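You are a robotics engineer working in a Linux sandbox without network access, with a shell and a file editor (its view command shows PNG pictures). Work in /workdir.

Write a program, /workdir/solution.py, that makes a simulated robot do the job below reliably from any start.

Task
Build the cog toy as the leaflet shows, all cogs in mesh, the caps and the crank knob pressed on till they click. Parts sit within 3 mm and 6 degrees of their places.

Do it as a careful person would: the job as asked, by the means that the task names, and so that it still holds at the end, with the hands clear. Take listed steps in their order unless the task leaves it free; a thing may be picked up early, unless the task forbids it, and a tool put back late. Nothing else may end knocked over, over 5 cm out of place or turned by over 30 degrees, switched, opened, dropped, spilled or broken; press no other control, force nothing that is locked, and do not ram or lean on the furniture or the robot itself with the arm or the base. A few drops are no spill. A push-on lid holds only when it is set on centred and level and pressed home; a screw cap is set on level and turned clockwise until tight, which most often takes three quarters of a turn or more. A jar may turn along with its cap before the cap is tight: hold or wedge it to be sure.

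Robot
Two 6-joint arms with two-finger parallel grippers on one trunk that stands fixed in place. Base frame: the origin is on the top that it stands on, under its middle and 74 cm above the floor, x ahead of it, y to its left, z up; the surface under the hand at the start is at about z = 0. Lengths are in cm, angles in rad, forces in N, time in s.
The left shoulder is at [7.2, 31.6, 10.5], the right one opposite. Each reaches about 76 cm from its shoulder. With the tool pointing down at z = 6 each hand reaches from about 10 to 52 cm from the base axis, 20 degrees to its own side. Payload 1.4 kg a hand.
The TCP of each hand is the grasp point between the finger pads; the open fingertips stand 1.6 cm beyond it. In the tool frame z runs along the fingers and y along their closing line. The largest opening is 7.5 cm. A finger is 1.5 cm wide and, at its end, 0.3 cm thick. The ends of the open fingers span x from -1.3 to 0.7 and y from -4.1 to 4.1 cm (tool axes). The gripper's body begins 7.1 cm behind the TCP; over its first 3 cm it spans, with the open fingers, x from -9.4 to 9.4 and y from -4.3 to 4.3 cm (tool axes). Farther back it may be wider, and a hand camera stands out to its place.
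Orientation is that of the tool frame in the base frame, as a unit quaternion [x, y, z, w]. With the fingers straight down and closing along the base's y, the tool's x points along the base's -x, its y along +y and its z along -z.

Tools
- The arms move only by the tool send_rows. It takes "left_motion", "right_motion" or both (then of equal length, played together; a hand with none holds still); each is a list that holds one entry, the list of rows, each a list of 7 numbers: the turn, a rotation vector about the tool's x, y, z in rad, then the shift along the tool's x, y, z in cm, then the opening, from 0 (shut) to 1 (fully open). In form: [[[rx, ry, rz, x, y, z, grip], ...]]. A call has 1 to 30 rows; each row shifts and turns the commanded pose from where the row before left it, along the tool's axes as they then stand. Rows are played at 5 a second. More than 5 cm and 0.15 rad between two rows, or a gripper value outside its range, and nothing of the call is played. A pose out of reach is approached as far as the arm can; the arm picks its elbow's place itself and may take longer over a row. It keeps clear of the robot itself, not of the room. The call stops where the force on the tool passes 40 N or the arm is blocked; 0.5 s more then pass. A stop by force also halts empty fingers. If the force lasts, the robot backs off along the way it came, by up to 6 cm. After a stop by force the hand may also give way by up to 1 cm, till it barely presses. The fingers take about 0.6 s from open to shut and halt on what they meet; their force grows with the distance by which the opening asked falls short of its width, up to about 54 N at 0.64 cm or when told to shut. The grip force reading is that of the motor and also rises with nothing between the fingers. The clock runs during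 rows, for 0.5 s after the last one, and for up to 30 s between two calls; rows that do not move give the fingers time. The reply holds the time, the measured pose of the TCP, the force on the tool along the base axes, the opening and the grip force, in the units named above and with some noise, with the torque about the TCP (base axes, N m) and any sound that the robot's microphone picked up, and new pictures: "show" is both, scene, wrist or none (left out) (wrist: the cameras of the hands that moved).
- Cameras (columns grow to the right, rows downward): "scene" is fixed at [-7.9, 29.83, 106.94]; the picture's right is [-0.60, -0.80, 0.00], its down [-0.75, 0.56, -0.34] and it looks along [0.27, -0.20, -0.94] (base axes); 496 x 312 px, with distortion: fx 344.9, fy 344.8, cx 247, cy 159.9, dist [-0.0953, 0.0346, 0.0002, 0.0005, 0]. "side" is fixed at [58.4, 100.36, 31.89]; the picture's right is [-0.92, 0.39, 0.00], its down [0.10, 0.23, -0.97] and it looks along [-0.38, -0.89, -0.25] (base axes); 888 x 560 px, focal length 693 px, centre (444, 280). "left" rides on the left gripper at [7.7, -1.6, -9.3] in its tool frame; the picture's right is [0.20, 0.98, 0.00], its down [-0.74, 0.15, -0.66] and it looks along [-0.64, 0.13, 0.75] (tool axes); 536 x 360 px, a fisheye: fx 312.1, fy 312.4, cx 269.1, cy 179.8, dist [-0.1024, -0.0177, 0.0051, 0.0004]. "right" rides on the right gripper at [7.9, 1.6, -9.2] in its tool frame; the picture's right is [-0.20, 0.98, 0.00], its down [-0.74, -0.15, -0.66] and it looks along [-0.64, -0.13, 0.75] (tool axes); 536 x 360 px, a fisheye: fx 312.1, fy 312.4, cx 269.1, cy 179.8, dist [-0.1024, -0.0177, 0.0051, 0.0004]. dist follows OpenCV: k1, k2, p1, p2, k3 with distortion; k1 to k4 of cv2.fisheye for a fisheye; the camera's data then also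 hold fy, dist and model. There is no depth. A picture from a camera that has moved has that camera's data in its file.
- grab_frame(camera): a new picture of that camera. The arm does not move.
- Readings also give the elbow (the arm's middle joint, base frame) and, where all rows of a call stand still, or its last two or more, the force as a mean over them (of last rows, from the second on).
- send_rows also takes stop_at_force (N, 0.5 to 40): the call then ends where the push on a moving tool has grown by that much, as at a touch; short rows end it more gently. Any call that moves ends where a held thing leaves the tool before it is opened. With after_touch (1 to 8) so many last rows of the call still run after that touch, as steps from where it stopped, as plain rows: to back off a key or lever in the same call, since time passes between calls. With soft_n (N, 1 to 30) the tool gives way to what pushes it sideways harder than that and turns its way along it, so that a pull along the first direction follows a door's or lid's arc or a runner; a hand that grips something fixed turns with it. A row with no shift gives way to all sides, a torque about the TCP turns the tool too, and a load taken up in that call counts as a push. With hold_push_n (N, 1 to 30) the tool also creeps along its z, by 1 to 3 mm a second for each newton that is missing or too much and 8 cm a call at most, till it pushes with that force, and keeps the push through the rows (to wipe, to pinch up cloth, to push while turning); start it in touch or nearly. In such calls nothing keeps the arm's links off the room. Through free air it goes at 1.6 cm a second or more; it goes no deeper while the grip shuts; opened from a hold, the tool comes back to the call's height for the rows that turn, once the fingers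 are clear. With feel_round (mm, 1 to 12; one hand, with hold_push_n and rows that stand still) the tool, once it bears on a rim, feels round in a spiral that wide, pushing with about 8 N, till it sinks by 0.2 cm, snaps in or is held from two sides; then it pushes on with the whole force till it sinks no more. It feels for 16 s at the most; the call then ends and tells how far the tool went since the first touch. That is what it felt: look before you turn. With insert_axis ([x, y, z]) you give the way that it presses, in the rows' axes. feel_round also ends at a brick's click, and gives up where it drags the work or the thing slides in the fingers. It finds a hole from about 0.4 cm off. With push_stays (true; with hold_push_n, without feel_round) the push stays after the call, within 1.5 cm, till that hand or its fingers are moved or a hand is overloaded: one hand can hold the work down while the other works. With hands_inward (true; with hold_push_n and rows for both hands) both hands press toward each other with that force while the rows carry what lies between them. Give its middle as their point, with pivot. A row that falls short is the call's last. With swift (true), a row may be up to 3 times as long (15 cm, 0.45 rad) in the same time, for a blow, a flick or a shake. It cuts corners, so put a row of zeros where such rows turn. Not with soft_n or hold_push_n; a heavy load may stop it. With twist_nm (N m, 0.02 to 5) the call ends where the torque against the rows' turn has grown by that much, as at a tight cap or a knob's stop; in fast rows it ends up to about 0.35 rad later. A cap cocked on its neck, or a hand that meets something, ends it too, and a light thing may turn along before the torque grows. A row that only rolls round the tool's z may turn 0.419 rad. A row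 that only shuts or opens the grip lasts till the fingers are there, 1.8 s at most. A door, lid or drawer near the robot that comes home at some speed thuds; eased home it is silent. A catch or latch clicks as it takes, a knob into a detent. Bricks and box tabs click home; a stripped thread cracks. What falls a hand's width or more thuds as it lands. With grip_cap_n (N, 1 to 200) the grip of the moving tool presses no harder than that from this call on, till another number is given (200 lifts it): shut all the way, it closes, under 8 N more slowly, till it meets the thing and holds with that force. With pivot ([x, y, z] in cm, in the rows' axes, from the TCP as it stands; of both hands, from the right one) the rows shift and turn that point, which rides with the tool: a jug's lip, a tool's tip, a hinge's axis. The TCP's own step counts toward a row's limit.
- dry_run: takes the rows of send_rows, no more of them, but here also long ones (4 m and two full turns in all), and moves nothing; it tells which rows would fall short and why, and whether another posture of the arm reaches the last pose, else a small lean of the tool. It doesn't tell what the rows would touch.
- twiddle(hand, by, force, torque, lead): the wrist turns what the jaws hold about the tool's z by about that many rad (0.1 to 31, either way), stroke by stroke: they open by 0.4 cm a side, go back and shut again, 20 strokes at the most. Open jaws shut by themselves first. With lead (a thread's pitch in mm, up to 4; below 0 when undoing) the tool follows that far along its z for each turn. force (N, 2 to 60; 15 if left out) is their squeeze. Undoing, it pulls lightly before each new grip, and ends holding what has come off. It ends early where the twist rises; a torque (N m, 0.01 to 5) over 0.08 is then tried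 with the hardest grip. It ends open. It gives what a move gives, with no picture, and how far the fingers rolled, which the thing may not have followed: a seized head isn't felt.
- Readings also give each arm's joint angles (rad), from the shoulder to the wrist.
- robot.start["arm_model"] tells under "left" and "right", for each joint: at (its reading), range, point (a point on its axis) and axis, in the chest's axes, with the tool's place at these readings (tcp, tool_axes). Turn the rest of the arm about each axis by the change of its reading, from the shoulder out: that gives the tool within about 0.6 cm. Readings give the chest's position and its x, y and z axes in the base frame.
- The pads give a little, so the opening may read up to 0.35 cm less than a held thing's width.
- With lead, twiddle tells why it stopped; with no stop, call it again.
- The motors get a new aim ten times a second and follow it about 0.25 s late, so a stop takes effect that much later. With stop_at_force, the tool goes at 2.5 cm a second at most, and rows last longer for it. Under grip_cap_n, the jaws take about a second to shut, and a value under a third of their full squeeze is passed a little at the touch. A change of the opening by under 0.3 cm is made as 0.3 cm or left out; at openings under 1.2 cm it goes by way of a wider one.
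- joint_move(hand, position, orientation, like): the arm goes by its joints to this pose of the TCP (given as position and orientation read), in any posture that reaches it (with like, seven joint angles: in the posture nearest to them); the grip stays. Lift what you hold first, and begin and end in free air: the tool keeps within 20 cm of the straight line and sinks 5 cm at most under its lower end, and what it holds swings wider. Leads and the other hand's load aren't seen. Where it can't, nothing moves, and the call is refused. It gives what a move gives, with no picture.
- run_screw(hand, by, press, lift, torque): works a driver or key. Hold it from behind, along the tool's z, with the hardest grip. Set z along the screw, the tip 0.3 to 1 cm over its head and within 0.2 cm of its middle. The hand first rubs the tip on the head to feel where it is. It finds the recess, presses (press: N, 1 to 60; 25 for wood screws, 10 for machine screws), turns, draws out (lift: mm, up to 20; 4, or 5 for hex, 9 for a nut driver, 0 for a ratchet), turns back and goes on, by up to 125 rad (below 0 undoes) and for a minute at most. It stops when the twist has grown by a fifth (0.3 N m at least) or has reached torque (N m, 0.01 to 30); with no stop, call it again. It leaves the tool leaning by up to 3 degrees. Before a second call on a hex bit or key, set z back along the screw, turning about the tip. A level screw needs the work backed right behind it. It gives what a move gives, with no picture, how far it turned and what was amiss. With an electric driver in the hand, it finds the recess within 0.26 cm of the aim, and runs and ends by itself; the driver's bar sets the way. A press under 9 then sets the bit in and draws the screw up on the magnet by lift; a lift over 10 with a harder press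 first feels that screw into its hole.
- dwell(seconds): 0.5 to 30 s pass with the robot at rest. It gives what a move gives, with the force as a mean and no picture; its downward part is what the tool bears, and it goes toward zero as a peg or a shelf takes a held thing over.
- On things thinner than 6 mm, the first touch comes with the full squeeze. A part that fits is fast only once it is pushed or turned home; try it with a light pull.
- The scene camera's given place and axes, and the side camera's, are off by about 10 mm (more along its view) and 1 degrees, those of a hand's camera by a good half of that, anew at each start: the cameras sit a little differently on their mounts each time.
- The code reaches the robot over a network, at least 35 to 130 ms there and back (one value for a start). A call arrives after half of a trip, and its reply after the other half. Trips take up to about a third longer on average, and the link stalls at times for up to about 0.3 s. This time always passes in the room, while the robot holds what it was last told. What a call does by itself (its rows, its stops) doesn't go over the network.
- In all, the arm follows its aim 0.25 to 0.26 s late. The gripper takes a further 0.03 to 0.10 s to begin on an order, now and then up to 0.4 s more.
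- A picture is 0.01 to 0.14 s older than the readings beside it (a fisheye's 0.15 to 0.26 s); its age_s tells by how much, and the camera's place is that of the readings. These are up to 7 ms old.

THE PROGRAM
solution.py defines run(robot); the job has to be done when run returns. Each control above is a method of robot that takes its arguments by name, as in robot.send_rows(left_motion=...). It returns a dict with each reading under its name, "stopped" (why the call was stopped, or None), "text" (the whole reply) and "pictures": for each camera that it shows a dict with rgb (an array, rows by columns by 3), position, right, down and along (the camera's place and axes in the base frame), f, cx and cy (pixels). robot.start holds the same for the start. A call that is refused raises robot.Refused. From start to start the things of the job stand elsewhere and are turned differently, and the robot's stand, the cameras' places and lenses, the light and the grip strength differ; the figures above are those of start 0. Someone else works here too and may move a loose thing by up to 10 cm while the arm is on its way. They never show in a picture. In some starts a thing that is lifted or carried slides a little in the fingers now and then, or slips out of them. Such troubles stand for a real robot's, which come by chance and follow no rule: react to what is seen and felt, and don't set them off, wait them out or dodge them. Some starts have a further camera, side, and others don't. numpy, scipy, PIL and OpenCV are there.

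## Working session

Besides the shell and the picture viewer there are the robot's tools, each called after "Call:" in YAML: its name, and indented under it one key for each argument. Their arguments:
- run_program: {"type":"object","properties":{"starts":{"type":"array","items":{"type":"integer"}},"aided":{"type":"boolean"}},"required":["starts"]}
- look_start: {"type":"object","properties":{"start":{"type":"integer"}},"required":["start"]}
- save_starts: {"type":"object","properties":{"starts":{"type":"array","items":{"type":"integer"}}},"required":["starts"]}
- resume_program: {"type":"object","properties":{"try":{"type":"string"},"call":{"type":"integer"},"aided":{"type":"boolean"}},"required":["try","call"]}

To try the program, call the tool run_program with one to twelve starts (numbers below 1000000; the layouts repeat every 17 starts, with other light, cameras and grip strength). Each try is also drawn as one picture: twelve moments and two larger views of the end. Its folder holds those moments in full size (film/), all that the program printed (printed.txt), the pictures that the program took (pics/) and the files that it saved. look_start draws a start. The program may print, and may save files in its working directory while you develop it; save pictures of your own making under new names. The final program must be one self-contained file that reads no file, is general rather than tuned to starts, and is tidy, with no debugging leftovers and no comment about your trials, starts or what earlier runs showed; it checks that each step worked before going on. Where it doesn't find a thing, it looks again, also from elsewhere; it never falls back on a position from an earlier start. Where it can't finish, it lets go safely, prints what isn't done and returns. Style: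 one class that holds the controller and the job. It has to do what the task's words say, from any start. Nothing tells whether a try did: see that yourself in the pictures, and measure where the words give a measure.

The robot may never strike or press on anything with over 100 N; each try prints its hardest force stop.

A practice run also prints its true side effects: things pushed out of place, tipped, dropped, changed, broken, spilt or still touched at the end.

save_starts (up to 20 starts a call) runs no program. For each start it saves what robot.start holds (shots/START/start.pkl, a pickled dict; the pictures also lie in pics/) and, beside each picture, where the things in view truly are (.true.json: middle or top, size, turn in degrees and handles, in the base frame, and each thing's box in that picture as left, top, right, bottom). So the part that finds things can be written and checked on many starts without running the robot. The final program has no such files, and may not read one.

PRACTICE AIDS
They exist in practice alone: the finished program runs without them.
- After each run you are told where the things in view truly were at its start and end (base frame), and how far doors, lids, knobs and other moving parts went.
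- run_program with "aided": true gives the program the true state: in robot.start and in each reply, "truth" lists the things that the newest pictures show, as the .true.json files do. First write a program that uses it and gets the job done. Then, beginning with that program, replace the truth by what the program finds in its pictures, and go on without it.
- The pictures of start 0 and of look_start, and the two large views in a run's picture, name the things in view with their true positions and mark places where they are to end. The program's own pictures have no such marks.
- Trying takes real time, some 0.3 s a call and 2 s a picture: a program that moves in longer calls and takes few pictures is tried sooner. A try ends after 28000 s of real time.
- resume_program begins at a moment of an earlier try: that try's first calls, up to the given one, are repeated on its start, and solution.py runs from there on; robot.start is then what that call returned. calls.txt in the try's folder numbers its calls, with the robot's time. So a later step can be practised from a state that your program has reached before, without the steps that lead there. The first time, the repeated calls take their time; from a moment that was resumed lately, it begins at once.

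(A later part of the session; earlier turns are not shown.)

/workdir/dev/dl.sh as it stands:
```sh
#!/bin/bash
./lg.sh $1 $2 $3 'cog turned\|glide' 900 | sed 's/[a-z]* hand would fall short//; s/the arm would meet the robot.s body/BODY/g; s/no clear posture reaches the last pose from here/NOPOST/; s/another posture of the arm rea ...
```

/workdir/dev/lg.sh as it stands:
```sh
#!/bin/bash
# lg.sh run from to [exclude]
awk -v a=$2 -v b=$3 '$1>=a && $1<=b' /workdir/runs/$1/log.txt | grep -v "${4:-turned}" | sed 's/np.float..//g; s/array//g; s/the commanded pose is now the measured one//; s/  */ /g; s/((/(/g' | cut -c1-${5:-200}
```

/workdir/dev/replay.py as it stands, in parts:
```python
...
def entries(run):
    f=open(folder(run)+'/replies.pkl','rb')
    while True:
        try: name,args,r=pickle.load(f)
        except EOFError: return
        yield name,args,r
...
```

Call:
run_program:
  starts: [2,11,6,14]
  aided: true

```text
start 2: the program ran to its end; ended at 555 s after 500 calls; force stops 0; side effects: none; picture: runs/018_start2/film.png
truly, at the start (base frame, cm): cog board middle [22.9, -0.6, 3.7], turned -103.0 degrees; red cog middle [46.7, -36.4, 1.1], turned -103.0 degrees; tall spacer middle [8.8, 14.0, 1.2], turned -39.0 degrees; yellow cog middle [40.3, 9.1, 1.4], turned -106.0 degrees; short spacer middle [38.9, 36.5, 0.5], turned -115.0 degrees; green cog middle [39.4, -24.8, 1.1], turned 0.0 degrees; short spacer middle [11.9, 23.5, 0.5], turned 74.0 degrees; blue cog middle [18.1, 41.3, 1.1], turned 75.0 degrees; short spacer middle [14.3, -29.1, 0.5], turned 34.0 degrees; purple cog middle [47.1, -6.9, 1.1], turned -62.0 degrees; short spacer middle [35.9, -31.2, 0.5], turned 150.0 degrees; axle cap middle [37.7,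 30.8, 0.8], turned 150.0 degrees; axle cap middle [18.8, 23.6, 0.8], turned 91.0 degrees; axle cap middle [37.6, 22.6, 0.8], turned 176.0 degrees; axle cap middle [35.1, -38.7, 0.8], turned 165.0 degrees; axle cap middle [19.2, -20.4, 0.8], turned -146.0 degrees
truly, at the end (base frame, cm): cog board middle [22.9, -0.6, 3.7], turned -103.0 degrees; red cog middle [25.6, 7.9, 5.5], turned -75.0 degrees; tall spacer middle [25.6, 7.8, 3.2], turned -26.0 degrees; yellow cog middle [21.9, 3.0, 4.3], turned -164.0 degrees; short spacer middle [21.9, 3.0, 2.5], turned 173.0 degrees; green cog middle [25.6, -1.8, 4.0], turned 48.0 degrees; short spacer middle [21.4, -5.6, 2.5], turned -90.0 degrees; blue cog middle [21.4, -5.6, 4.0], turned -7.0 degrees; short spacer middle [23.3, -10.9, 2.5], turned 78.0 degrees; purple cog middle [23.3, -10.8, 4.0], turned 51.0 degrees; short spacer middle [25.5, -1.8, 2.5], turned -165.0 degrees; axle cap middle [21.9, 3.0, 6.4], turned 92.0 degrees; axle cap middle [23.3, -10.9, 5.9], turned 108.0 degrees; axle cap middle [25.6, 7.8, 7.4], turned 149.0 degrees; axle cap middle [21.5, -5.6, 5.9], turned -118.0 degrees; axle cap middle [25.6, -1.9, 5.9], turned -100.0 degrees
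The cog toy is built.
91 left hand out of reach, approached as far as the arm can; 118 there is no clear way; 133 there is no clear way; 148 there is no clear way; 160 there is no clear way; 176 there is no clear way; 191 there is no clear way; 204 there is no clear way; 219 there is no clear way; 234 there is no clear way

start 11: the program ran to its end; ended at 756 s after 490 calls; force stops 0; side effects: none; picture: runs/018_start11/film.png
truly, at the start (base frame, cm): cog board middle [27.3, -11.8, 3.7], turned -93.0 degrees; red cog middle [38.1, -36.4, 1.1], turned 75.0 degrees; tall spacer middle [45.1, -17.7, 1.2], turned -79.0 degrees; yellow cog middle [31.1, 14.2, 1.4], turned 177.0 degrees; short spacer middle [50.8, 4.2, 0.5], turned 148.0 degrees; green cog middle [17.6, -44.8, 1.1], turned -165.0 degrees; short spacer middle [24.7, 31.4, 0.5], turned 125.0 degrees; blue cog middle [15.2, 21.1, 1.1], turned -103.0 degrees; short spacer middle [39.7, -51.1, 0.5], turned -178.0 degrees; purple cog middle [54.2, -38.5, 1.1], turned -47.0 degrees; short spacer middle [47.1, -50.6, 0.5], turned 37.0 degrees; axle cap middle [45.9, -6.0, 0.8], turned -36.0 degrees; axle cap middle [40.0, -12.2, 0.8], turned -12.0 degrees; axle cap middle [48.8, 14.0, 0.8], turned 37.0 degrees; axle cap middle [14.8, -29.7, 0.8], turned 72.0 degrees; axle cap middle [24.9, -44.2, 0.8], turned -57.0 degrees
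truly, at the end (base frame, cm): cog board middle [27.6, -13.3, 3.7], turned -91.0 degrees; red cog middle [38.1, -36.4, 1.1], turned 75.0 degrees; tall spacer middle [28.5, -4.5, 3.2], turned -40.0 degrees; yellow cog middle [25.9, -9.9, 4.3], turned 126.0 degrees; short spacer middle [30.0, -23.2, 2.5], turned 87.0 degrees; green cog middle [30.5, -13.9, 4.0], turned -77.0 degrees; short spacer middle [30.0, -23.3, 3.4], turned -75.0 degrees; blue cog middle [12.8, 0.2, 1.1], turned -59.0 degrees; short spacer middle [25.9, -9.9, 2.5], turned -89.0 degrees; purple cog middle [54.2, -38.5, 1.1], turned -47.0 degrees; short spacer middle [30.4, -14.0, 2.5], turned 36.0 degrees; axle cap middle [45.9, -6.0, 0.8], turned -36.0 degrees; axle cap middle [40.0, -12.2, 0.8], turned -12.0 degrees; axle cap middle [48.8, 14.0, 0.8], turned 37.0 degrees; axle cap middle [14.8, -29.7, 0.8], turned 72.0 degrees; axle cap middle [24.9, -44.2, 0.8], turned -57.0 degrees
Stopped because the blue cog does not sit at its place. Not put on: blue cog at axle 4, purple cog at axle 5, red cog at axle 1, cap at axle 1, cap at axle 2, cap at axle 3, cap at axle 4, cap at axle 5, knob at axle 1.
127 the short spacer slipped out of the fingers; 149 the board was not where it had been; 237 there is no clear way; 261 the blue cog does not sit at its place; 287 the blue cog does not sit at its place; 314 the blue cog does not sit at its place; 340 the blue cog does not sit at its place; 366 the blue cog does not sit at its place; 392 the blue cog does not sit at its place; 418 the blue cog does not sit at its place; 444 the blue cog does not sit at its place; 471 the blue cog does not sit a

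start 6: the program ran to its end; ended at 634 s after 430 calls; force stops 0; side effects: none; picture: runs/018_start6/film.png
truly, at the start (base frame, cm): cog board middle [37.0, -15.9, 3.7], turned -45.0 degrees; red cog middle [66.0, -43.9, 1.1], turned 162.0 degrees; tall spacer middle [44.6, -1.2, 1.2], turned -92.0 degrees; yellow cog middle [12.4, -6.3, 1.4], turned 157.0 degrees; short spacer middle [7.6, 7.2, 0.5], turned 19.0 degrees; green cog middle [55.4, -50.9, 1.1], turned 169.0 degrees; short spacer middle [21.8, 6.6, 0.5], turned -47.0 degrees; blue cog middle [15.2, 23.6, 1.1], turned -148.0 degrees; short spacer middle [42.7, -49.0, 0.5], turned 161.0 degrees; purple cog middle [40.9, -38.9, 1.1], turned 60.0 degrees; short spacer middle [58.6, -31.1, 0.5], turned -82.0 degrees; axle cap middle [37.6, 5.1, 0.8], turned -7.0 degrees; axle cap middle [37.0, 15.2, 0.8], turned -63.0 degrees; axle cap middle [28.5, 12.0, 0.8], turned -48.0 degrees; axle cap middle [67.5, -24.6, 0.8], turned -83.0 degrees; axle cap middle [52.4, -26.0, 0.8], turned 124.0 degrees
truly, at the end (base frame, cm): cog board middle [37.0, -15.9, 3.7], turned -45.0 degrees; red cog middle [31.3, -9.1, 5.5], turned -104.0 degrees; tall spacer middle [31.3, -9.2, 3.2], turned 164.0 degrees; yellow cog middle [33.4, -14.8, 4.3], turned 62.0 degrees; short spacer middle [40.4, -19.7, 2.5], turned -64.0 degrees; green cog middle [39.4, -14.2, 4.0], turned 82.0 degrees; short spacer middle [33.4, -14.8, 2.5], turned -132.0 degrees; blue cog middle [40.4, -19.7, 4.0], turned 159.0 degrees; short spacer middle [39.4, -14.2, 2.5], turned -97.0 degrees; purple cog middle [45.9, -21.0, 4.0], turned -98.0 degrees; short spacer middle [45.9, -21.0, 2.5], turned -72.0 degrees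; axle cap middle [31.3, -9.1, 7.4], turned -114.0 degrees; axle cap middle [40.5, -19.8, 5.9], turned -78.0 degrees; axle cap middle [39.5, -14.3, 5.9], turned -154.0 degrees; axle cap middle [45.9, -21.0, 5.9], turned -4.0 degrees; axle cap middle [33.4, -14.8, 6.4], turned -118.0 degrees
The cog toy is built.
361 the cap slipped out of the fingers

start 14: the program ran to its end; ended at 712 s after 604 calls; force stops 0; side effects: none; picture: runs/018_start14/film.png
truly, at the start (base frame, cm): cog board middle [24.6, -16.0, 3.7], turned -86.0 degrees; red cog middle [15.1, -43.9, 1.1], turned 141.0 degrees; tall spacer middle [54.5, -1.8, 1.2], turned -69.0 degrees; yellow cog middle [0.6, -14.5, 1.4], turned 176.0 degrees; short spacer middle [24.5, 5.3, 0.5], turned 177.0 degrees; green cog middle [3.3, -56.8, 1.1], turned 105.0 degrees; short spacer middle [27.6, 13.1, 0.5], turned 27.0 degrees; blue cog middle [19.8, 15.1, 1.1], turned 35.0 degrees; short spacer middle [38.0, -25.9, 0.5], turned 71.0 degrees; purple cog middle [39.2, -60.1, 1.1], turned -139.0 degrees; short spacer middle [28.5, -50.6, 0.5], turned -151.0 degrees; axle cap middle [13.1, 23.9, 0.8], turned 41.0 degrees; axle cap middle [37.4, -18.7, 0.8], turned -120.0 degrees; axle cap middle [44.3, -30.9, 0.8], turned -165.0 degrees; axle cap middle [29.4, -55.0, 0.8], turned -125.0 degrees; crank knob middle [30.1, -38.3, 0.9], turned -161.0 degrees
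truly, at the end (base frame, cm): cog board middle [24.7, -16.0, 3.7], turned -86.0 degrees; red cog middle [24.9, -7.1, 5.5], turned -69.0 degrees; tall spacer middle [24.9, -7.2, 3.2], turned -154.0 degrees; yellow cog middle [22.7, -12.8, 4.3], turned 9.0 degrees; short spacer middle [27.6, -16.5, 2.5], turned 138.0 degrees; green cog middle [27.6, -16.4, 4.0], turned -118.0 degrees; short spacer middle [27.9, -25.8, 2.5], turned -121.0 degrees; blue cog middle [24.6, -21.2, 4.0], turned -108.0 degrees; short spacer middle [22.7, -12.8, 2.5], turned 117.0 degrees; purple cog middle [27.9, -25.7, 4.0], turned -154.0 degrees; short spacer middle [24.7, -21.2, 2.5], turned -73.0 degrees; axle cap middle [24.7, -21.2, 5.9], turned 158.0 degrees; axle cap middle [27.9, -25.7, 5.9], turned -77.0 degrees; axle cap middle [24.9, -7.1, 7.4], turned -87.0 degrees; axle cap middle [27.6, -16.4, 5.9], turned -44.0 degrees; axle cap middle [22.7, -12.8, 6.4], turned -31.0 degrees
The cog toy is built.
176 right hand out of reach, approached as far as the arm ca; 314 there is no clear way; 324 there is no clear way; 334 there is no clear way; 344 there is no clear way; 354 there is no clear way; 365 there is no clear way; 376 there is no clear way; 386 there is no clear way; 396 there is no clear way; 403 right hand out of reach, approached as far as the arm ca; 414 there is no clear way; 416 there is no clear way; 418 there is no clear way; 429 there is no clear way; 440 there is no clear way
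```

```bash
cd /workdir/dev; ./lg.sh 018_start11 41 200 'turned\|  dry' 210 | head -120
```

```text
41 travel right [ 25.7 -33.5 14. ] way 1 rows 7 9.28 1.2
43 travel right [ 20.55 -42.24 14. ] way 1 rows 3 9.12 1.2
44 table [[-11.0, -73.0], [74.0, -74.0], [76.0, 47.0], [-9.0, 48.0]]
44 leaflet 2.3556370735168457 [ 54. -11.] -0.0
44 new short spacer [24.17 31.35 0.5 ] upright 0.76 False
44 new short spacer [50.11 3.81 0.42] upright 0.84 False
44 new cap [48.28 13.64 0.72] upright 1.0 False
44 new cap [45.03 -6.4 0.72] upright 1.0 False
44 new yellow cog [30.46 13.9 1.37] upright 0.91 False
44 new blue cog [14.55 21.02 1.12] upright 0.94 False
44 new tall spacer [ 44.04 -17.74 1.17] upright 0.77 False
44 new cap [ 39.05 -12.4 0.7 ] upright 1.0 False
44 new purple cog [ 52.99 -38.68 0.85] upright 0.7 False
44 new knob [ 26.24 -64.62 0.83] lying 0.88 False
44 new short spacer [ 45.79 -51.15 0.49] upright 0.97 False
44 new cap [ 23.56 -44.56 0.74] upright 0.97 False
44 new green cog [ 16.23 -45.14 1.14] upright 0.94 False
44 new short spacer [ 38.36 -51.51 0.49] upright 0.92 False
44 new red cog [ 36.95 -36.76 1.09] upright 0.89 False
44 new cap [ 13.57 -29.85 0.74] upright 1.0 False
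44 survey [('short spacer', 'upright', [24.1, 31.4], 1.5), ('short spacer', 'upright', [50.0, 3.8], 7.2), ('cap', 'upright', [48.1, 13.7], 7.0), ('cap', 'upright', [45.0, -6.4], 7.0), ('yellow cog', 'upright', 
44 == short spacer 1 free ([ 38.36, -51.48, 0. ]), 'upright', (0.0)) right board open 3.6 lean 0.0 tilts 0 0
46 travel right [ 38.43 -51.52 5.22] way 1 rows 10 1.62 1.2
47 hover (0.88), 81, ([-0.1 , 0.2 , 0.12, -0. , -0. , 0. ]), ([0.03, 0.02, 0.07])) [ 4. -4.]
48 glide [ 0.1 -0.17 -2.69] miss [ 0.33 -0.15 0.27] [-0.28 -0.37 0.05] F [1.8, -0.1, 1.1]
49 glide [-0.33 0.15 -1.07] miss [-0.07 0.1 -0.23] [ 0.05 -0.01 -0.2 ] F [0.9, -0.5, 1.2]
50 gripped 1.94
51 glide [0. 0. 3.5] miss [-0.1 0.01 -0.64] [0.46 0.73 0.01] F [-0.4, 0.1, -0.4]
51 == short spacer 1 held ([ 38.16, -51.25, 2.93]), 'upright', (0.0)) right board open 1.9 lean -0.0 tilts 1 0
52 travel right [24.67 -8.72 9.68] way 1 rows 15 1.09 0.76
54 glide [-0.21 0.21 -0.52] miss [0.05 0.04 0.14] [ 0.05 -0.59 0.17] F [-0.4, 0.3, -1.1]
54 held 0.91 0 53 [ 0.13 -0.05 0.04 -0. 0.01 -0. ]
54 board 0.94 301 [-0.11 0.06 -0.04 0. 0. 0. ] [0.01 0.01 0.01]
55 glide [-0.13 0.13 -0.53] miss [ 0.04 -0.01 -0.06] [-0.11 0.24 -0.04] F [-0.8, -0.8, -1.2]
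56 glide [-0.04 0.01 -0.24] miss [0. 0.07 0.2 ] [-0.06 0.14 0.28] F [0.4, -0.9, 0.9]
57 glide [ 0. 0. -1.6] miss [-0.05 -0.12 0.09] [-0.25 -0.02 -0.14] F [-0.1, -0.1, 0.4]
58 glide [ 0. 0. -0.79] miss [-0. 0.04 0.06] [-0. -0. 0.] F [-0.9, 0.0, 1.7]
60 glide [0. 0. 3.34] miss [ 0.04 0.03 -0.5 ] [-0.32 0.3 -0.02] F [0.5, -0.2, 0.5]
60 board 0.88 391 [-0.08 0.02 -0.01 0. 0. 0. ] [0.01 0.01 0.01]
60 check (0.75), 63, ([-0.01, -0.07, 0.1 , 0. , -0. , 0. ]))
60 == short spacer 2 free ([ 45.8 , -51.13, 0. ]), 'upright', (0.3)) right board open 3.6 lean 0.0 tilts 0 0
63 travel right [ 45.84 -51.06 5.22] way 2 rows 16 1.62 1.2
64 hover (0.81), 81, ([-0.09, -0.03, 0.19, 0. , -0. , 0. ]), ([0.02, 0.03, 0.07])) [ 4. -4.]
65 glide [-0.1 -0.25 -2.61] miss [0.32 0.1 0.24] [ 0.01 -0.1 0.32] F [-0.4, -0.1, 0.5]
66 glide [-0.32 -0.1 -1.04] miss [-0.12 0.08 -0.2 ] [0.19 0.51 0.17] F [1.4, -0.4, 0.4]
67 gripped 1.94
68 glide [0. 0. 3.5] miss [-0.18 0.06 -0.49] [ 0.12 0.1 -0.05] F [0.7, 0.6, 0.7]
68 == short spacer 2 held ([ 45.37, -50.99, 3.12]), 'upright', (0.0)) right board open 1.9 lean 0.01 tilts 1 0
69 travel right [ 29.17 -12.82 9.21] way 1 rows 13 1.32 0.97
71 glide [-0.3 0.14 -0.6 ] miss [ 0.01 -0.05 0.1 ] [-0.26 -0.02 -0.02] F [1.5, -0.5, -0.1]
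71 held 0.94 0 54 [ 0.06 -0.06 0.11 -0. 0.02 0. ]
71 board 0.91 358 [-0.05 0.04 -0.05 0. 0. 0. ] [0.01 0.01 0.01]
72 glide [-0.07 0.17 -0.44] miss [ 0.05 -0.02 -0.05] [-0.13 0.06 0.03] F [1.4, 0.9, 0.7]
73 glide [-0.05 0.02 -0.25] miss [-0.01 -0.01 0.02] [ 0.09 -0.23 0.03] F [0.6, -0.4, 0.0]
74 glide [ 0. 0. -1.42] miss [-0.13 0. 0.19] [ 0.13 -0.08 -0.15] F [0.6, -0.4, -0.4]
75 glide [ 0. 0. -0.89] miss [ 0.02 -0.03 0.05] [-0.03 -0.25 0. ] F [-0.3, -1.1, 0.0]
77 glide [0. 0. 3.35] miss [-0.02 0.01 -0.43] [-0.19 0.47 0.08] F [0.1, 0.4, -0.1]
77 board 0.87 426 [-0.06 0.01 -0.04 -0. 0. 0. ] [0.01 0.01 0.01]
77 check (0.65), 62, ([ 0. , -0.01, 0.06, 0. , 0. , -0. ]))
77 == short spacer 3 free ([24.14, 31.4 , 0. ]), 'upright', (2.4)) left board open 3.6 lean 0.0 tilts 18 18
78 travel right [ 18.02 -42.05 14. ] way 1 rows 12 1.52 1.2
81 travel left [24.57 31.4 5.33] way 1 rows 7 1.62 1.2
82 hover (0.77), 83, ([-0.02, -0.04, 0.26, 0. , -0. , 0. ]), ([0.02, 0.01, 0.07])) [ 2. -2.]
83 glide [ 0.13 -0.21 -2.35] miss [ 0.21 -0.03 0.2 ] [ 0.09 -0.19 -0.04] F [0.3, -0.7, 0.0]
84 glide [-0.21 0.03 -1. ] miss [-0.15 -0.08 -0.06] [ 0.07 -0.08 -0.15] F [-0.3, 0.3, 0.5]
85 gripped 1.94
86 glide [0. 0. 3.5] miss [-0.02 -0.04 -0.29] [ 0.01 0.62 -0.01] F [1.5, 0.5, 0.1]
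86 == short spacer 3 held ([24.1 , 31.23, 3.42]), 'upright', (2.0)) left board open 1.9 lean -0.0 tilts 18 18
87 travel left [ 25.35 -17.21 9.45] way 1 rows 25 1.32 1.2
89 glide [-0.31 -0.11 -0.81] miss [-0.11 0.08 -0.31] [0.38 0.1 0.18] F [0.1, -0.8, 0.7]
89 held 0.78 0 59 [ 0.1 -0.05 -0.26 -0. -0.03 0. ]
89 board 0.84 402 [-0.16 -0.11 -0.22 -0. 0. 0. ] [0.01 0.01 0.02]
90 glide [-0.09 -0.24 -0.6 ] miss [ 0.01 -0.11 0.18] [ 0.04 0.11 -0.18] F [-0.2, -0.7, 0.2]
91 glide [-0.01 0.11 -0.48] miss [ 0.09 -0.03 -0.03] [ 0.12 -0.25 -0.17] F [0.5, -0.7, 0.1]
92 glide [-0.09 0.03 0. ] miss [ 0.06 0.02 -0.02] [ 0. -0.35 -0.19] F [0.3, -1.8, 0.5]
93 glide [ 0. 0. -1.35] miss [0.04 0.01 0.12] [-0.03 -0.22 0.05] F [0.0, -1.7, 0.5]
94 glide [ 0. 0. -0.82] miss [0.04 0.05 0.15] [-0.11 0.11 0.04] F [0.7, -0.9, -0.2]
96 glide [0. 0. 3.25] miss [-0.04 -0.12 0.41] [-0.62 -0.19 -0.19] F [-0.3, 0.3, -0.3]
96 board 0.77 472 [-0.14 -0.06 -0.1 -0. 0. 0. ] [0.01 0.01 0.02]
96 check (0.68), 60, ([ 0.07, 0.04, 0.08, -0. , 0. , 0. ]))
96 == short spacer 4 free ([49.98, 3.8 , 0. ]), 'upright', (3.0)) left [15. 0. 0.] open 3.6 lean 0.0 tilts 20 20
99 travel left [49.9 4.11 5.36] way 2 rows 17 1.62 1.2
100 hover (0.78), 78, ([-0.1 , -0.07, 0.1 , -0. , -0. , -0. ]), ([0.02, 0.05, 0.06])) [ 8. -8.]
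101 glide [ 0.2 0.04 -2.29] miss [ 0.03 -0.05 -0.3 ] [0.11 0.31 0.2 ] F [0.3, -0.9, 0.4]
102 glide [-0.03 0.05 -0.5 ] miss [-0.02 -0.04 0.13] [-0.07 0.06 0. ] F [1.5, -0.8, 1.2]
103 gripped 1.97
104 glide [0. 0. 3.5] miss [-0.19 -0. 0.13] [-0.09 -0.29 -0.01] F [-1.0, 0.1, -0.4]
104 == short spacer 4 held ([49.75, 3.77, 3.71]), 'upright', (2.1)) left [15. 0. 0.] open 2.0 lean 0.01 tilts 20 20
106 travel left [14.92 0.3 5.58] way 2 rows 13 1.5 1.2
107 held 0.87 0 51 [ 0.01 -0.03 -0.07 -0.01 0.01 0. ]
108 glide [-0.25 -0.14 -3.24] miss [-0.02 -0.07 0.04] [0.47 0.27 0.09] F [-0.1, 0.3, 0.2]
109 glide [ 0. 0. -0.94] miss [-0.02 -0.05 0.19] [-0.16 -0.02 -0. ] F [0.4, 0.0, 3.9]
111 glide [0. 0. 3.5] miss [-0.09 0.16 -0.68] [ 0.64 0.1 -0.03] F [-0.3, -0.3, -0.5]
111 == short spacer 4 free ([14.96, -0.12, 0. ]), 'upright', (0.0)) right board open 3.6 lean 0.0 tilts 0 0
112 travel left [18.02 41.99 14. ] way 1 rows 17 1.27 0.9
115 travel right [14.96 -0.04 5.22] way 2 rows 21 1.62 1.2
116 hover (0.74), 81, ([ 0.02, -0.11, 0.18, 0. , -0. , -0. ]), ([0.01, 0.04, 0.07])) [ 9. -9.]
117 glide [-0.01 -0.05 -2.66] miss [-0.08 -0.06 0.19] [-0.42 0.18 -0.27] F [-0.7, -1.3, -0.1]
118 glide [ 0.08 0.06 -0.99] miss [ 0.05 -0.06 -0.13] [0.22 0.04 0.43] F [-0.8, -0.1, 1.2]
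119 gripped 1.94
120 glide [0. 0. 3.5] miss [-0.06 -0.02 -0.57] [-0.49 0.17 0.08] F [-0.1, 0.0, 0.5]
120 == short spacer 4 held ([14.97, -0.25, 3.12]), 'upright', (0.0)) right board open 1.9 lean -0.0 tilts 0 0
121 travel right [ 28.31 -22.13 9.3 ] way 2 rows 11 1.66 0.96
123 glide [-0.22 -0.38 -0.8 ] miss [-0.06 0.01 0.02] [0.1 0.36 0.1 ] F [1.3, 0.6, 0.5]
123 held 0.86 0 53 [-0.01 -0.08 -0.06 -0. -0.03 -0. ]
123 board 0.89 443 [ 0.01 -0.01 0.01 0. 0. 0. ] [0.01 0.01 0.02]
124 glide [ 0.08 0.07 -0.48] miss [-0.06 -0.11 0.23] [ 0.3 -0.65 -0.49] F [0.2, 0.5, -1.6]
125 glide [ 0.06 0.11 -0.53] miss [-0. -0.06 -0.06] [-0.05 0.32 -0.49] F [0.1, 0.5, 0.1]
126 glide [ 0. 0. -1.34] miss [-0.12 -0.04 0.07] [0.03 0.35 0.1 ] F [-0.8, -0.1, 0.2]
127 TROUBLE the short spacer slipped out of the fingers
128 glide [0. 0. 2.] miss [ 0.11 -0.4 -1.14] [-1.37 0.09 0.09] F [-0.8, 0.1, -5.7]
129 glide [0. 0. 2.] miss [ 0.2 -0.26 -0.36] [-1.28 0.07 0.13] F [-0.2, -0.9, -5.8]
130 glide [0. 0. 2.] miss [ 0.1 -0.03 -0.04] [-0.13 0.06 -0.07] F [1.6, -0.2, -5.9]
130 == search short spacer
132 travel right [ 24.07 -24.58 14. ] way 1 rows 2 7.46 1.2
133 new short spacer [ 24.79 -10.1 2.49] upright 0.75 False
133 new short spacer [ 25.58 -19.04 3.37] upright 0.69 False
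133 == short spacer 4 free ([ 25.59, -19.04, 2.92]), 'upright', (0.1)) right board open 3.6 lean -0.0 tilts 0 0
135 travel right [ 25.6 -18.96 8.14] way 1 rows 7 2.34 1.2
136 hover (0.74), 81, ([ 0.28, 0.02, -0.1 , -0. , 0. , -0. ]), ([0.02, 0.04, 0.07])) [ 1. -1.]
```

```bash
cd /workdir/dev; python - <<'E'
from replay import *
import itertools
for i,(n,a,r) in enumerate(itertools.islice(entries('018_start11'),131)):
    if i>=124: print(i,n,{k:v for k,v in r.items() if k in('time','stopped','heard','right_opening','right_grasp_force','right_force','right_position')})
E
./lg.sh 018_start11 137 175 'turned\|  dry\|glide' 170 | head -40; ./lg.sh 018_start6 352 385 'turned\|  dry' 170 | head -40
```

```text
124 send_rows {'stopped': None, 'time': 181.8, 'right_position': [29.3, -21.55, 8.26], 'right_force': [0.2, 0.5, -1.6], 'right_opening': 1.94, 'right_grasp_force': 51.8}
125 send_rows {'stopped': None, 'time': 183.0, 'right_position': [29.34, -21.5, 7.66], 'right_force': [0.1, 0.5, 0.1], 'right_opening': 1.94, 'right_grasp_force': 51.8}
126 send_rows {'stopped': None, 'time': 185.0, 'right_position': [29.2, -21.54, 6.38], 'right_force': [-0.8, -0.1, 0.2], 'right_opening': 1.94, 'right_grasp_force': 52.0}
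127 send_rows {'stopped': None, 'time': 186.6, 'right_position': [29.33, -21.41, 5.85], 'right_force': [-1.3, 0.8, 3.5], 'right_opening': 0.94, 'right_grasp_force': 52.6}
128 send_rows {'stopped': None, 'time': 187.9, 'right_position': [29.45, -21.79, 6.69], 'right_force': [-0.8, 0.1, -5.7], 'right_opening': 0.94, 'right_grasp_force': 51.9}
129 send_rows {'stopped': None, 'time': 189.3, 'right_position': [29.68, -22.1, 8.32], 'right_force': [-0.2, -0.9, -5.8], 'right_opening': 0.96, 'right_grasp_force': 51.8}
130 send_rows {'stopped': None, 'time': 190.7, 'right_position': [29.8, -22.15, 10.27], 'right_force': [1.6, -0.2, -5.9], 'right_opening': 0.96, 'right_grasp_force': 52.0}
139 gripped 1.97
140 == short spacer 4 held ([ 25.82, -19.09, 5.87]), 'upright', (0.0)) right board open 2.0 lean 0.01 tilts 1 0
141 travel right [ 28.42 -22.19 9.35] way 1 rows 13 -0.06 -0.26
143 held 0.84 0 57 [-0.07 -0.01 0.17 0. -0. 0. ]
143 board 0.39 268 [-0.02 -0.04 0.29 -0. -0. 0.03] [0.03 0.02 0.04]
144 travel right [ 22.03 -14.48 14. ] way 1 rows 7 1.39 1.0
146 travel right [ 28.73 -16.28 14. ] way 1 rows 13 5.87 1.2
148 travel right [23.83 -7.79 14. ] way 1 rows 25 5.64 1.2
149 TROUBLE the board was not where it had been
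149 == short spacer 4 held ([23.92, -8.04, 12.02]), 'upright', (0.1)) right board open 2.0 lean 0.0 tilts 0 0
150 travel right [ 28.92 -23.5 9.52] way 1 rows 16 1.66 1.2
152 held 0.87 0 56 [ 0.03 -0.02 0.05 -0. 0.01 0. ]
152 board 0.79 378 [-0.03 0.05 0.01 0. 0. 0. ] [0.01 0.01 0.02]
161 board 0.79 432 [-0.04 0.04 0.03 -0. 0. 0. ] [0.01 0.02 0.02]
161 check (0.6), 61, ([-0.01, -0.02, 0.74, 0. , -0. , 0. ]))
163 travel right [ 24.65 -25.99 15.98] way 1 rows 4 3.36 1.2
164 board 0.83 505 [-0.04 -0.03 0.02 0. 0. 0. ] [0.02 0.02 0.03]
164 check (0.69), 62, ([ 0.01, 0.03, 0.74, -0. , -0. , -0. ]))
165 travel right [ 26.44 -19.3 15.98] way 1 rows 13 8.43 1.2
166 board 0.8 357 [-0.01 0.03 -0.03 -0. 0. 0. ] [0.02 0.02 0.05]
166 check (0.84), 61, ([-0.06, -0.06, 0.8 , 0. , -0. , -0. ]))
167 travel right [ 31.34 -27.79 15.98] way 1 rows 25 8.51 1.2
168 board 0.78 573 [ 0.01 0.01 -0.03 -0. 0. -0. ] [0.02 0.03 0.03]
168 check (0.6), 61, ([-0.02, -0.01, 0.13, 0. , 0. , -0. ]))
168 == tall spacer 0 free ([ 43.93, -18.16, -0.02]), 'upright', (0.2)) right board open 3.6 lean -0.0 tilts 0 0
170 travel right [ 44.01 -18.14 6.08] way 1 rows 15 2.48 1.2
171 hover (0.85), 73, ([-0.1 , 0.05, 0.06, 0. , -0. , 0. ]), ([0.04, 0.01, 0.07])) [ 6. -6.]
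175 gripped 1.97
353 travel right [ 66.42 -26.11 5.54] way 2 rows 9 1.9 1.2
354 hover (1.0), 38, ([ 0.02, 0.08, -0.07, -0. , 0. , 0. ]), ([0.11, 0.02, 0.06])) [ 0.02 -0.02]
355 glide [ 0.16 -0.4 -3.36] miss [ 0.29 -0.1 0.28] [-0.08 -0.48 0.02] F [-0.5, -0.2, 0.2]
356 glide [-0.29 0.1 -1.08] miss [ 0.1 -0.08 -0.07] [ 0.16 -0.12 -0.25] F [0.2, -0.2, -0.1]
357 gripped 1.96
358 glide [0. 0. 3.5] miss [-0.09 0.05 -1.17] [-0.02 1.08 -0.03] F [-0.2, 0.9, 0.1]
358 == cap 4 held ([ 67.07, -26.14, 2.26]), 'upright', (2.8)) right [ 34.5 -48. 0. ] open 2.0 lean 0.0 tilts 43 44
359 travel right [ 33.94 -47.67 5.54] way 1 rows 12 0.56 0.02
360 REPLY {'stopped': 'stopped in row 13 (right hand): the held thing left the tool; '} opening 0.0
361 TROUBLE the cap slipped out of the fingers
361 == search cap
363 travel right [ 30.48 -45.22 14. ] way 1 rows 7 2.24 1.2
364 new cap [ 42.8 -46.84 0.72] upright 1.0 False
364 == cap 4 free ([ 42.8 , -46.84, -0.03]), 'upright', (0.4)) right board open 3.7 lean 0.0 tilts 0 0
366 travel right [ 42.88 -46.84 5.47] way 1 rows 5 1.87 1.2
367 hover (0.97), 38, ([ 0.09, 0.06, -0.01, 0. , -0. , 0. ]), ([0.05, 0.01, 0.08])) [ 0.17 -0.17]
368 glide [ 0.28 -0.03 -2.65] miss [ 0.24 -0.03 0.28] [-0.27 -0.32 0.01] F [1.1, 0.0, -0.4]
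369 glide [-0.24 0.03 -1.08] miss [0.11 0.04 0.04] [-0.14 0.01 0.3 ] F [-0.2, -0.8, -0.1]
370 gripped 1.96
371 glide [0. 0. 3.5] miss [-0.09 0.03 -0.59] [0.24 0.73 0.03] F [-1.7, 0.4, -1.6]
371 == cap 4 held ([ 42.77, -46.73, 2.87]), 'upright', (0.3)) right board open 2.0 lean 0.0 tilts 1 0
372 travel right [ 45.58 -21.69 9.62] way 1 rows 12 0.94 0.65
374 glide [ 0.12 0.17 -0.71] miss [-0.03 -0.07 0.26] [-0.26 -0.29 0.01] F [1.0, 0.2, 0.0]
374 held 0.94 0 20 [-0.09 0.04 0.05 0. 0. -0. ]
374 board 0.81 900 [-0.01 -0.03 0.05 -0. -0. -0. ] [0.01 0.02 0.02]
375 glide [ 0.05 -0.07 -0.55] miss [-0.08 0.06 0.07] [ 0.11 -0.08 0.42] F [-0.3, -0.7, 0.5]
376 glide [ 0.08 -0.06 -0.37] miss [-0.03 0.07 0.25] [ 0.1 -0.25 0.43] F [0.3, 0.2, 0.1]
377 glide [ 0. 0. -1.5] miss [ 0.1 -0.05 0.08] [-0.13 0.19 0. ] F [0.5, 0.3, 4.0]
378 REPLY {'heard': 'snap'} opening 1.96
378 glide [ 0. 0. -2.2] miss [-0.04 -0.02 1.96] [-0.18 -0.82 -0.23] F [1.5, 1.5, 10.0]
379 glide [0. 0. 1.61] miss [ 0.02 -0.05 -1.53] [ 0.16 0.15 -0.1 ] F [-1.5, -0.1, 2.5]
381 glide [0. 0. 2.64] miss [ 0.03 0.07 -0.73] [-0.27 0.79 0.09] F [-2.8, -0.4, -0.2]
381 == knob 0 free ([ 69.52, -34.44, 0.85]), 'lying', (53.3)) right [13. 4.5 0.9] open 5.6 lean 0.0 tilts 44 44
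383 travel right [ 69.32 -36.42 5.2 ] way 2 rows 14 1.56 1.2
384 hover (0.79), 83, ([ 0.16, 0.13, 0. , 0. , 0. , -0.09]), ([0.05, 0.01, 0.02])) [ 0.06 -0.06]
385 glide [ 0.22 -0.1 -2.65] miss [ 0.12 -0.46 -0.12] [ 0.7 -0.04 -0.16] F [0.1, 0.6, -0.3]
```

```bash
cd /workdir/dev; ./dl.sh 018_start2 80 135 230 | head -60; grep -c TROUBLE ../runs/018_start{2,14}/log.txt; grep '==\|TROUBLE' ../runs/018_start2/log.txt | sed 's/np.float..//g; s/array//g; s/  */ /g' | awk '$1>130 && $1<300' | cut -c1-150
```

```text
81 board 0.85 405 [-0.03 0. 0.01 0. 0. -0. ] [0.01 0.01 0.02]
81 check (0.6), 62, ([-0.03, -0.01, -0.06, 0. , 0. , 0. ]))
81 == short spacer 3 free ([10.36, 23.63, 0. ]), 'upright', (7.4)) left [25.5 31.5 0. ] open 3.6 lean 0.0 tilts 25 25
82 travel right [ 18.01 -42. 14. ] way 1 rows 16 1.54 1.2
85 travel left [10.92 23.64 5.32] way 1 rows 9 1.62 1.2
86 hover (0.7), 82, ([-0.1 , 0.11, 0.1 , 0. , -0. , 0. ]), ([0.01, 0.01, 0.07])) [ 3. -3.]
89 gripped 1.96
90 REPLY {'left hand out of reach, approached as far as the arm can': "row 4 (row 4: BODY; 0.6 cm and 0.0 rad)"} opening 1.96
91 TROUBLE left hand out of reach, approached as far as the arm can
91 == short spacer 3 held ([10.19, 23.72, 2.73]), 'upright', (2.8)) left board open 2.0 lean 0.0 tilts 25 25
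92 travel left [19.44 -5.61 9.51] way 2 rows 26 1.49 0.55
94 held 0.69 0 61 [ 0.01 -0.07 -0.21 -0. -0.02 0. ]
94 board 0.86 358 [-0.1 -0.11 -0.15 -0. 0. 0. ] [0.01 0.01 0.02]
100 board 0.82 430 [-0.05 -0.03 -0.05 0. 0. 0. ] [0.01 0.01 0.02]
100 check (0.65), 62, ([ 0.01, 0.06, 0.23, -0. , 0. , -0. ]))
100 == short spacer 4 free ([ 12.8 , -28.94, 0. ]), 'upright', (9.2)) right board open 7.5 lean 0.0 tilts 0 0
101 travel left [18.01 42.04 14. ] way 1 rows 28 1.65 1.2
104 dry 7 : row 7 (row 7: BODY; 3.1 cm and 0.0 rad; OTHERPOST)
105 dry 8 : row 8 (row 8: BODY; 2.8 cm and 0.0 rad; OTHERPOST)
106 dry 8 : row 8 (row 8: BODY; 3.2 cm and 0.0 rad; OTHERPOST)
107 dry 9 : row 9 (row 9: BODY; 3.2 cm and 0.0 rad; OTHERPOST)
108 dry 16 : row 16 (row 16: BODY; 3.2 cm and 0.0 rad; OTHERPOST)
109 dry 16 : row 16 (row 16: BODY; 3.2 cm and 0.0 rad; OTHERPOST)
110 dry 10 : row 10 (row 10: BODY; 2.9 cm and 0.0 rad; OTHERPOST)
111 dry 14 : row 14 (row 14: BODY; 3.2 cm and 0.0 rad; OTHERPOST)
112 dry 8 : row 8 (row 8: BODY; 2.8 cm and 0.0 rad; OTHERPOST)
113 dry 9 : row 9 (row 9: BODY; 3.4 cm and 0.0 rad; OTHERPOST)
114 dry 10 : row 9, 10 (row 9: BODY; 0.3 cm and 0.0 rad; OTHERPOST)
115 dry 17 : row 17 (row 17: BODY; 3.5 cm and 0.0 rad; OTHERPOST)
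116 dry 17 : row 16, 17 (row 16: BODY; 0.4 cm and 0.017 rad; OTHERPOST)
117 dry 10 : row 10 (row 10: BODY; 2.6 cm and 0.0 rad; OTHERPOST)
118 dry 16 : row 16 (row 16: BODY; 3.5 cm and 0.0 rad; OTHERPOST)
118 travel right [ 13.97 -26.96 5.22] way 5 rows False -0.4 1.2
118 TROUBLE there is no clear way
118 == short spacer 4 free ([ 12.8 , -28.94, 0. ]), 'upright', (10.8)) right board open 7.5 lean 0.0 tilts 10 10
119 dry 7 : row 7 (row 7: BODY; 1.0 cm and 0.0 rad; NOPOST; TURN [-0.262, 0.052, 0.035])
120 dry 8 : row 8 (row 8: BODY; 0.9 cm and 0.0 rad; NOPOST; TURN [-0.262, 0.052, 0.035])
121 dry 9 : row 9 (row 9: BODY; 0.9 cm and 0.0 rad; NOPOST; TURN [-0.262, 0.052, 0.035])
122 dry 10 : row 10 (row 10: BODY; 0.9 cm and 0.0 rad; NOPOST; TURN [-0.262, 0.052, 0.035])
123 dry 15 : row 15 (row 15: BODY; 0.7 cm and 0.0 rad; NOPOST; TURN [-0.262, 0.052, 0.035])
124 dry 15 : row 15 (row 15: BODY; 0.7 cm and 0.0 rad; NOPOST; TURN [-0.262, 0.052, 0.035])
125 dry 10 : row 10 (row 10: BODY; 0.9 cm and 0.0 rad; NOPOST; TURN [-0.262, 0.052, 0.035])
126 dry 14 : row 14 (row 14: BODY; 0.7 cm and 0.0 rad; NOPOST; TURN [-0.262, 0.052, 0.035])
127 dry 8 : row 8 (row 8: BODY; 0.9 cm and 0.0 rad; NOPOST; TURN [-0.262, 0.052, 0.035])
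128 dry 9 : row 9 (row 9: BODY; 0.9 cm and 0.0 rad; NOPOST; TURN [-0.262, 0.052, 0.035])
129 dry 10 : row 10 (row 10: BODY; 0.9 cm and 0.0 rad; NOPOST; TURN [-0.262, 0.052, 0.035])
130 dry 15 : row 15 (row 15: BODY; 0.7 cm and 0.0 rad; NOPOST; TURN [-0.262, 0.052, 0.035])
131 dry 15 : row 15 (row 15: BODY; 0.7 cm and 0.0 rad; NOPOST; TURN [-0.262, 0.052, 0.035])
132 dry 10 : row 10 (row 10: BODY; 0.9 cm and 0.0 rad; NOPOST; TURN [-0.262, 0.052, 0.035])
133 dry 15 : row 15 (row 15: BODY; 0.7 cm and 0.0 rad; NOPOST; TURN [-0.262, 0.052, 0.035])
133 travel right [ 13.61 -26.77 5.3 ] way 5 rows False -0.4 1.2
133 TROUBLE there is no clear way
133 == short spacer 4 free ([ 12.8 , -28.94, 0. ]), 'upright', (11.8)) right board open 7.5 lean 0.0 tilts 10 10
134 dry 7 : row 6, 7 (row 6: BODY; 0.6 cm and 0.017 rad; NOPOST; TURN [-0.14, 0.209, -0.052])
135 dry 8 : row 7, 8 (row 7: BODY; 0.7 cm and 0.017 rad; NOPOST; TURN [-0.14, 0.209, -0.052])
../runs/018_start2/log.txt:10
../runs/018_start14/log.txt:21
133 TROUBLE there is no clear way
133 == short spacer 4 free (([ 12.8 , -28.94, 0. ]), 'upright', (11.8)) right board open 7.5 lean 0.0 tilts 10 10
148 TROUBLE there is no clear way
148 == short spacer 4 free (([ 12.8 , -28.94, 0. ]), 'upright', (12.4)) left [ 36. -13.5 0. ] open 3.6 lean -0.26 tilts 33 33
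160 TROUBLE there is no clear way
160 == short spacer 4 free (([ 12.8 , -28.94, 0. ]), 'upright', (12.9)) right board open 3.6 lean -0.26 tilts 15 15
176 TROUBLE there is no clear way
176 == short spacer 4 free (([ 12.8 , -28.94, 0. ]), 'upright', (12.9)) right board open 3.6 lean 0.26 tilts 18 18
191 TROUBLE there is no clear way
191 == short spacer 4 free (([ 12.8 , -28.94, 0. ]), 'upright', (13.0)) left [ 36. -13.5 0. ] open 3.6 lean -0.26 tilts 39 39
204 TROUBLE there is no clear way
204 == short spacer 4 free (([ 12.8 , -28.94, 0. ]), 'upright', (13.6)) right board open 3.6 lean -0.26 tilts 15 15
219 TROUBLE there is no clear way
219 == short spacer 4 free (([ 12.8 , -28.94, 0. ]), 'upright', (14.8)) right board open 3.6 lean -0.26 tilts 23 23
234 TROUBLE there is no clear way
234 == short spacer 4 free (([ 12.8 , -28.94, 0. ]), 'upright', (14.8)) right board open 7.5 lean 0.0 tilts 10 10
241 == short spacer 4 held (([ 13.61, -26.75, 3.43]), 'upright', (0.5)) right board open 1.9 lean -0.01 tilts 10 10
250 == tall spacer 0 free (([ 7.28, 14.23, 0. ]), 'upright', (0.1)) left board open 3.6 lean 0.0 tilts 0 0
258 == tall spacer 0 held (([ 7.2 , 14.19, 3.13]), 'upright', (0.0)) left board open 2.0 lean 0.0 tilts 0 0
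268 == green cog 2 free (([ 37.85, -24.71, 0. ]), 'upright', (0.1)) right board open 4.1 lean 0.0 tilts 0 0
277 == green cog 2 held (([ 37.54, -24.79, 2.79]), 'upright', (0.1)) right board open 2.4 lean -0.0 tilts 1 0
286 == yellow cog 1 free (([38.84, 9.28, 0. ]), 'upright', (0.1)) left board open 6.4 lean 0.0 tilts 0 0
295 == yellow cog 1 held (([38.63, 9.43, 2.85]), 'upright', (0.0)) left board open 4.7 lean 0.0 tilts 1 0
```

```bash
cd /workdir/dev; ./dl.sh 018_start14 160 185 230 | grep -v '  *dry'; grep '==\|TROUBLE\|REPLY\|gripped' ../runs/018_start14/log.txt | sed 's/np.float..//g; s/array//g; s/  */ /g' | awk '$1>295 && $1<540' | grep -v 'no clear' | cut -c1-170;  ./dl.sh 018_start14 300 418 200 | grep dry | awk 'NR%9==1'
```

```text
160 travel right [ 26.5 -17.04 10.54] way 1 rows 19 1.05 0.88
162 held 0.72 0 112 [-0.2 0.1 0.02 0. -0.01 -0.01]
162 board 0.85 481 [-0.01 0.01 -0.04 -0. 0. -0. ] [0.01 0.01 0.02]
170 board 0.8 621 [-0.03 0.01 0.02 -0. 0. 0. ] [0.01 0.01 0.02]
170 check (0.76), 154, ([ 0.01, -0.02, 0.06, 0. , -0. , -0. ]))
170 == yellow cog 1 free ([ -0.57, -14.59, 0. ]), 'upright', (1.0)) right board open 6.4 lean 0.0 tilts 10 10
172 travel right [ -0.29 -14.61 6.68] way 1 rows 10 2.16 1.2
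173 hover (0.91), 218, ([ 0.21, 0.24, 0.04, 0. , -0. , -0. ]), ([0.01, 0.01, 0.04])) [0.9 0.41]
176 REPLY {'right hand out of reach, approached as far as the arm can': "row 1 (row 1: BODY; 0.6 cm and 0.017 rad)"} opening 6.32
176 TROUBLE right hand out of reach, approached as far as the arm can
178 == yellow cog 1 free ([ -0.38, -14.36, 0.04]), 'upright', (2.1)) right board open 6.4 lean 0.0 tilts 0 0
179 travel right [ -0.44 -14.42 6.64] way 2 rows 33 1.63 1.2
181 hover (0.88), 218, ([-0.12, 0.05, 0.03, 0. , 0. , 0. ]), ([0.02, 0.01, 0.04])) [1.82 0.8 ]
184 gripped 4.73
185 == yellow cog 1 held ([ -0.45, -14.44, 3.08]), 'upright', (0.0)) right board open 4.7 lean 0.0 tilts 0 0
300 REPLY {'heard': 'snap'} opening 1.97
303 == cap 3 free (([ 6.05, 14.54, 0. ]), 'upright', (0.3)) right board open 3.7 lean 0.0 tilts 0 0
314 == cap 3 free (([ 6.05, 14.54, 0. ]), 'upright', (0.3)) right board open 3.7 lean 0.0 tilts 0 0
324 == cap 3 free (([ 6.05, 14.54, 0. ]), 'upright', (0.4)) right board open 3.7 lean 0.0 tilts 0 0
334 == cap 3 free (([ 6.05, 14.54, 0. ]), 'upright', (0.4)) right board open 3.7 lean 0.0 tilts 0 0
344 == cap 3 free (([ 6.05, 14.54, 0. ]), 'upright', (0.5)) right board open 3.7 lean 0.0 tilts 10 10
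354 == cap 3 free (([ 6.05, 14.54, 0. ]), 'upright', (0.6)) right board open 3.7 lean 0.0 tilts 0 0
365 == cap 3 free (([ 6.05, 14.54, 0. ]), 'upright', (0.7)) right board open 3.7 lean 0.0 tilts 0 0
376 == cap 3 free (([ 6.05, 14.54, 0. ]), 'upright', (1.4)) right board open 3.7 lean 0.0 tilts 10 10
386 == cap 3 free (([ 6.05, 14.54, 0. ]), 'upright', (2.0)) right board open 3.7 lean 0.0 tilts 10 10
396 == cap 3 free (([ 6.05, 14.54, 0. ]), 'upright', (2.1)) right board open 3.7 lean 0.0 tilts 10 10
403 REPLY {'right hand out of reach, approached as far as the arm can': "row 1 (row 1: the arm would meet the robot's body; short by 0.6 cm and 0.0 rad)"} opening 3.67
403 TROUBLE right hand out of reach, approached as far as the arm can
403 == cap 3 free (([ 6.21, 14.75, -0.02]), 'upright', (2.3)) right board open 3.7 lean 0.0 tilts 10 10
414 == cap 3 free (([ 6.21, 14.75, -0.02]), 'upright', (2.3)) right board open 3.7 lean -0.0 tilts 10 10
416 == cap 3 free (([ 6.21, 14.75, -0.02]), 'upright', (2.5)) right board open 3.7 lean -0.0 tilts 10 10
418 == cap 3 free (([ 6.21, 14.75, -0.02]), 'upright', (2.5)) right board open 3.7 lean 0.0 tilts 10 10
429 == cap 3 free (([ 6.21, 14.75, -0.02]), 'upright', (2.9)) right board open 3.7 lean 0.0 tilts 18 18
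440 == cap 3 free (([ 6.21, 14.75, -0.02]), 'upright', (2.1)) left [13.5 7.5 0. ] open 3.7 lean 0.0 tilts 0 0
448 gripped 1.97
449 == cap 3 held (([ 6.12, 14.82, 3.2 ]), 'upright', (2.0)) left [13.5 7.5 0. ] open 2.0 lean 0.0 tilts 0 0
455 == cap 3 free (([13.67, 7.13, 0. ]), 'upright', (0.0)) right board open 3.7 lean 0.0 tilts 0 0
462 gripped 1.94
463 == cap 3 held (([13.79, 7.13, 3.22]), 'upright', (0.0)) right board open 1.9 lean 0.0 tilts 0 0
470 REPLY {'heard': 'snap'} opening 1.94
473 == cap 4 free (([12.92, 23.42, 0. ]), 'upright', (3.3)) right [ 36. -48. 0.] open 3.7 lean 0.0 tilts 30 30
485 == cap 4 free (([12.92, 23.42, 0. ]), 'upright', (3.9)) right [ 36. -48. 0.] open 3.7 lean 0.0 tilts 30 30
494 == cap 4 free (([12.92, 23.42, 0. ]), 'upright', (4.2)) right [ 36. -48. 0.] open 3.7 lean 0.0 tilts 37 37
509 == cap 4 free (([12.92, 23.42, 0. ]), 'upright', (4.7)) left [13.5 7.5 0. ] open 3.7 lean 0.0 tilts 10 10
527 == cap 4 free (([12.92, 23.42, 0. ]), 'upright', (4.9)) left [13.5 7.5 0. ] open 3.7 lean 0.0 tilts 10 10
532 gripped 1.94
533 == cap 4 held (([12.33, 23.68, 3.3 ]), 'upright', (2.1)) left [13.5 7.5 0. ] open 1.9 lean 0.0 tilts 11 10
539 == cap 4 free (([13.89, 7. , 0. ]), 'upright', (0.0)) right board open 3.7 lean 0.0 tilts 0 0
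305 dry 21 : row 18, 19, 20 (row 18: the arm would meet the other arm; 1.0 cm and 0.052 rad; NOPOST; TURN [0.262, -0.052, -0.017])
314 dry 24 : row 21, 22, 23 (row 21: the arm would meet the other arm; 0.6 cm and 0.017 rad; NOPOST; TURN [0.262, -0.052, -0.017])
323 dry 27 : row 23, 27 (row 23: the arm would meet the other arm; 1.0 cm and 0.017 rad; NOPOST)
332 dry 17 : row 16, 17 (row 16: BODY; 0.5 cm and 0.017 rad; NOPOST)
341 dry 27 : row 22, 23, 24, 25, 26 (row 22: the arm would meet the other arm; 2.3 cm and 0.122 rad; NOPOST; TURN [0.244, 0.07, 0.0])
350 dry 16 : row 15 (row 15: the arm would meet the other arm; 2.9 cm and 0.052 rad; NOPOST; TURN [0.367, 0.367, 0.087])
359 dry 24 : row 20, 21, 24 (row 20: the arm would meet the other arm; 3.6 cm and 0.087 rad; NOPOST)
368 dry 15 : row 12, 15 (row 12: the arm would meet the other arm; 1.1 cm and 0.0 rad; NOPOST)
377 dry 15 : row 14 (row 14: the arm would meet the other arm; 3.0 cm and 0.087 rad; NOPOST; TURN [0.454, 0.279, 0.0])
386 dry 19 : row 18 (row 18: the arm would meet the other arm; 3.6 cm and 0.105 rad; NOPOST; TURN [0.454, 0.279, 0.0])
395 dry 24 : row 19, 20 (row 19: the arm would meet the other arm; 1.6 cm and 0.035 rad; NOPOST)
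410 dry 14 : row 1, 2, 11, 12, 13, 14 (row 1: BODY; 2.9 cm and 0.0 rad; NOPOST)
```

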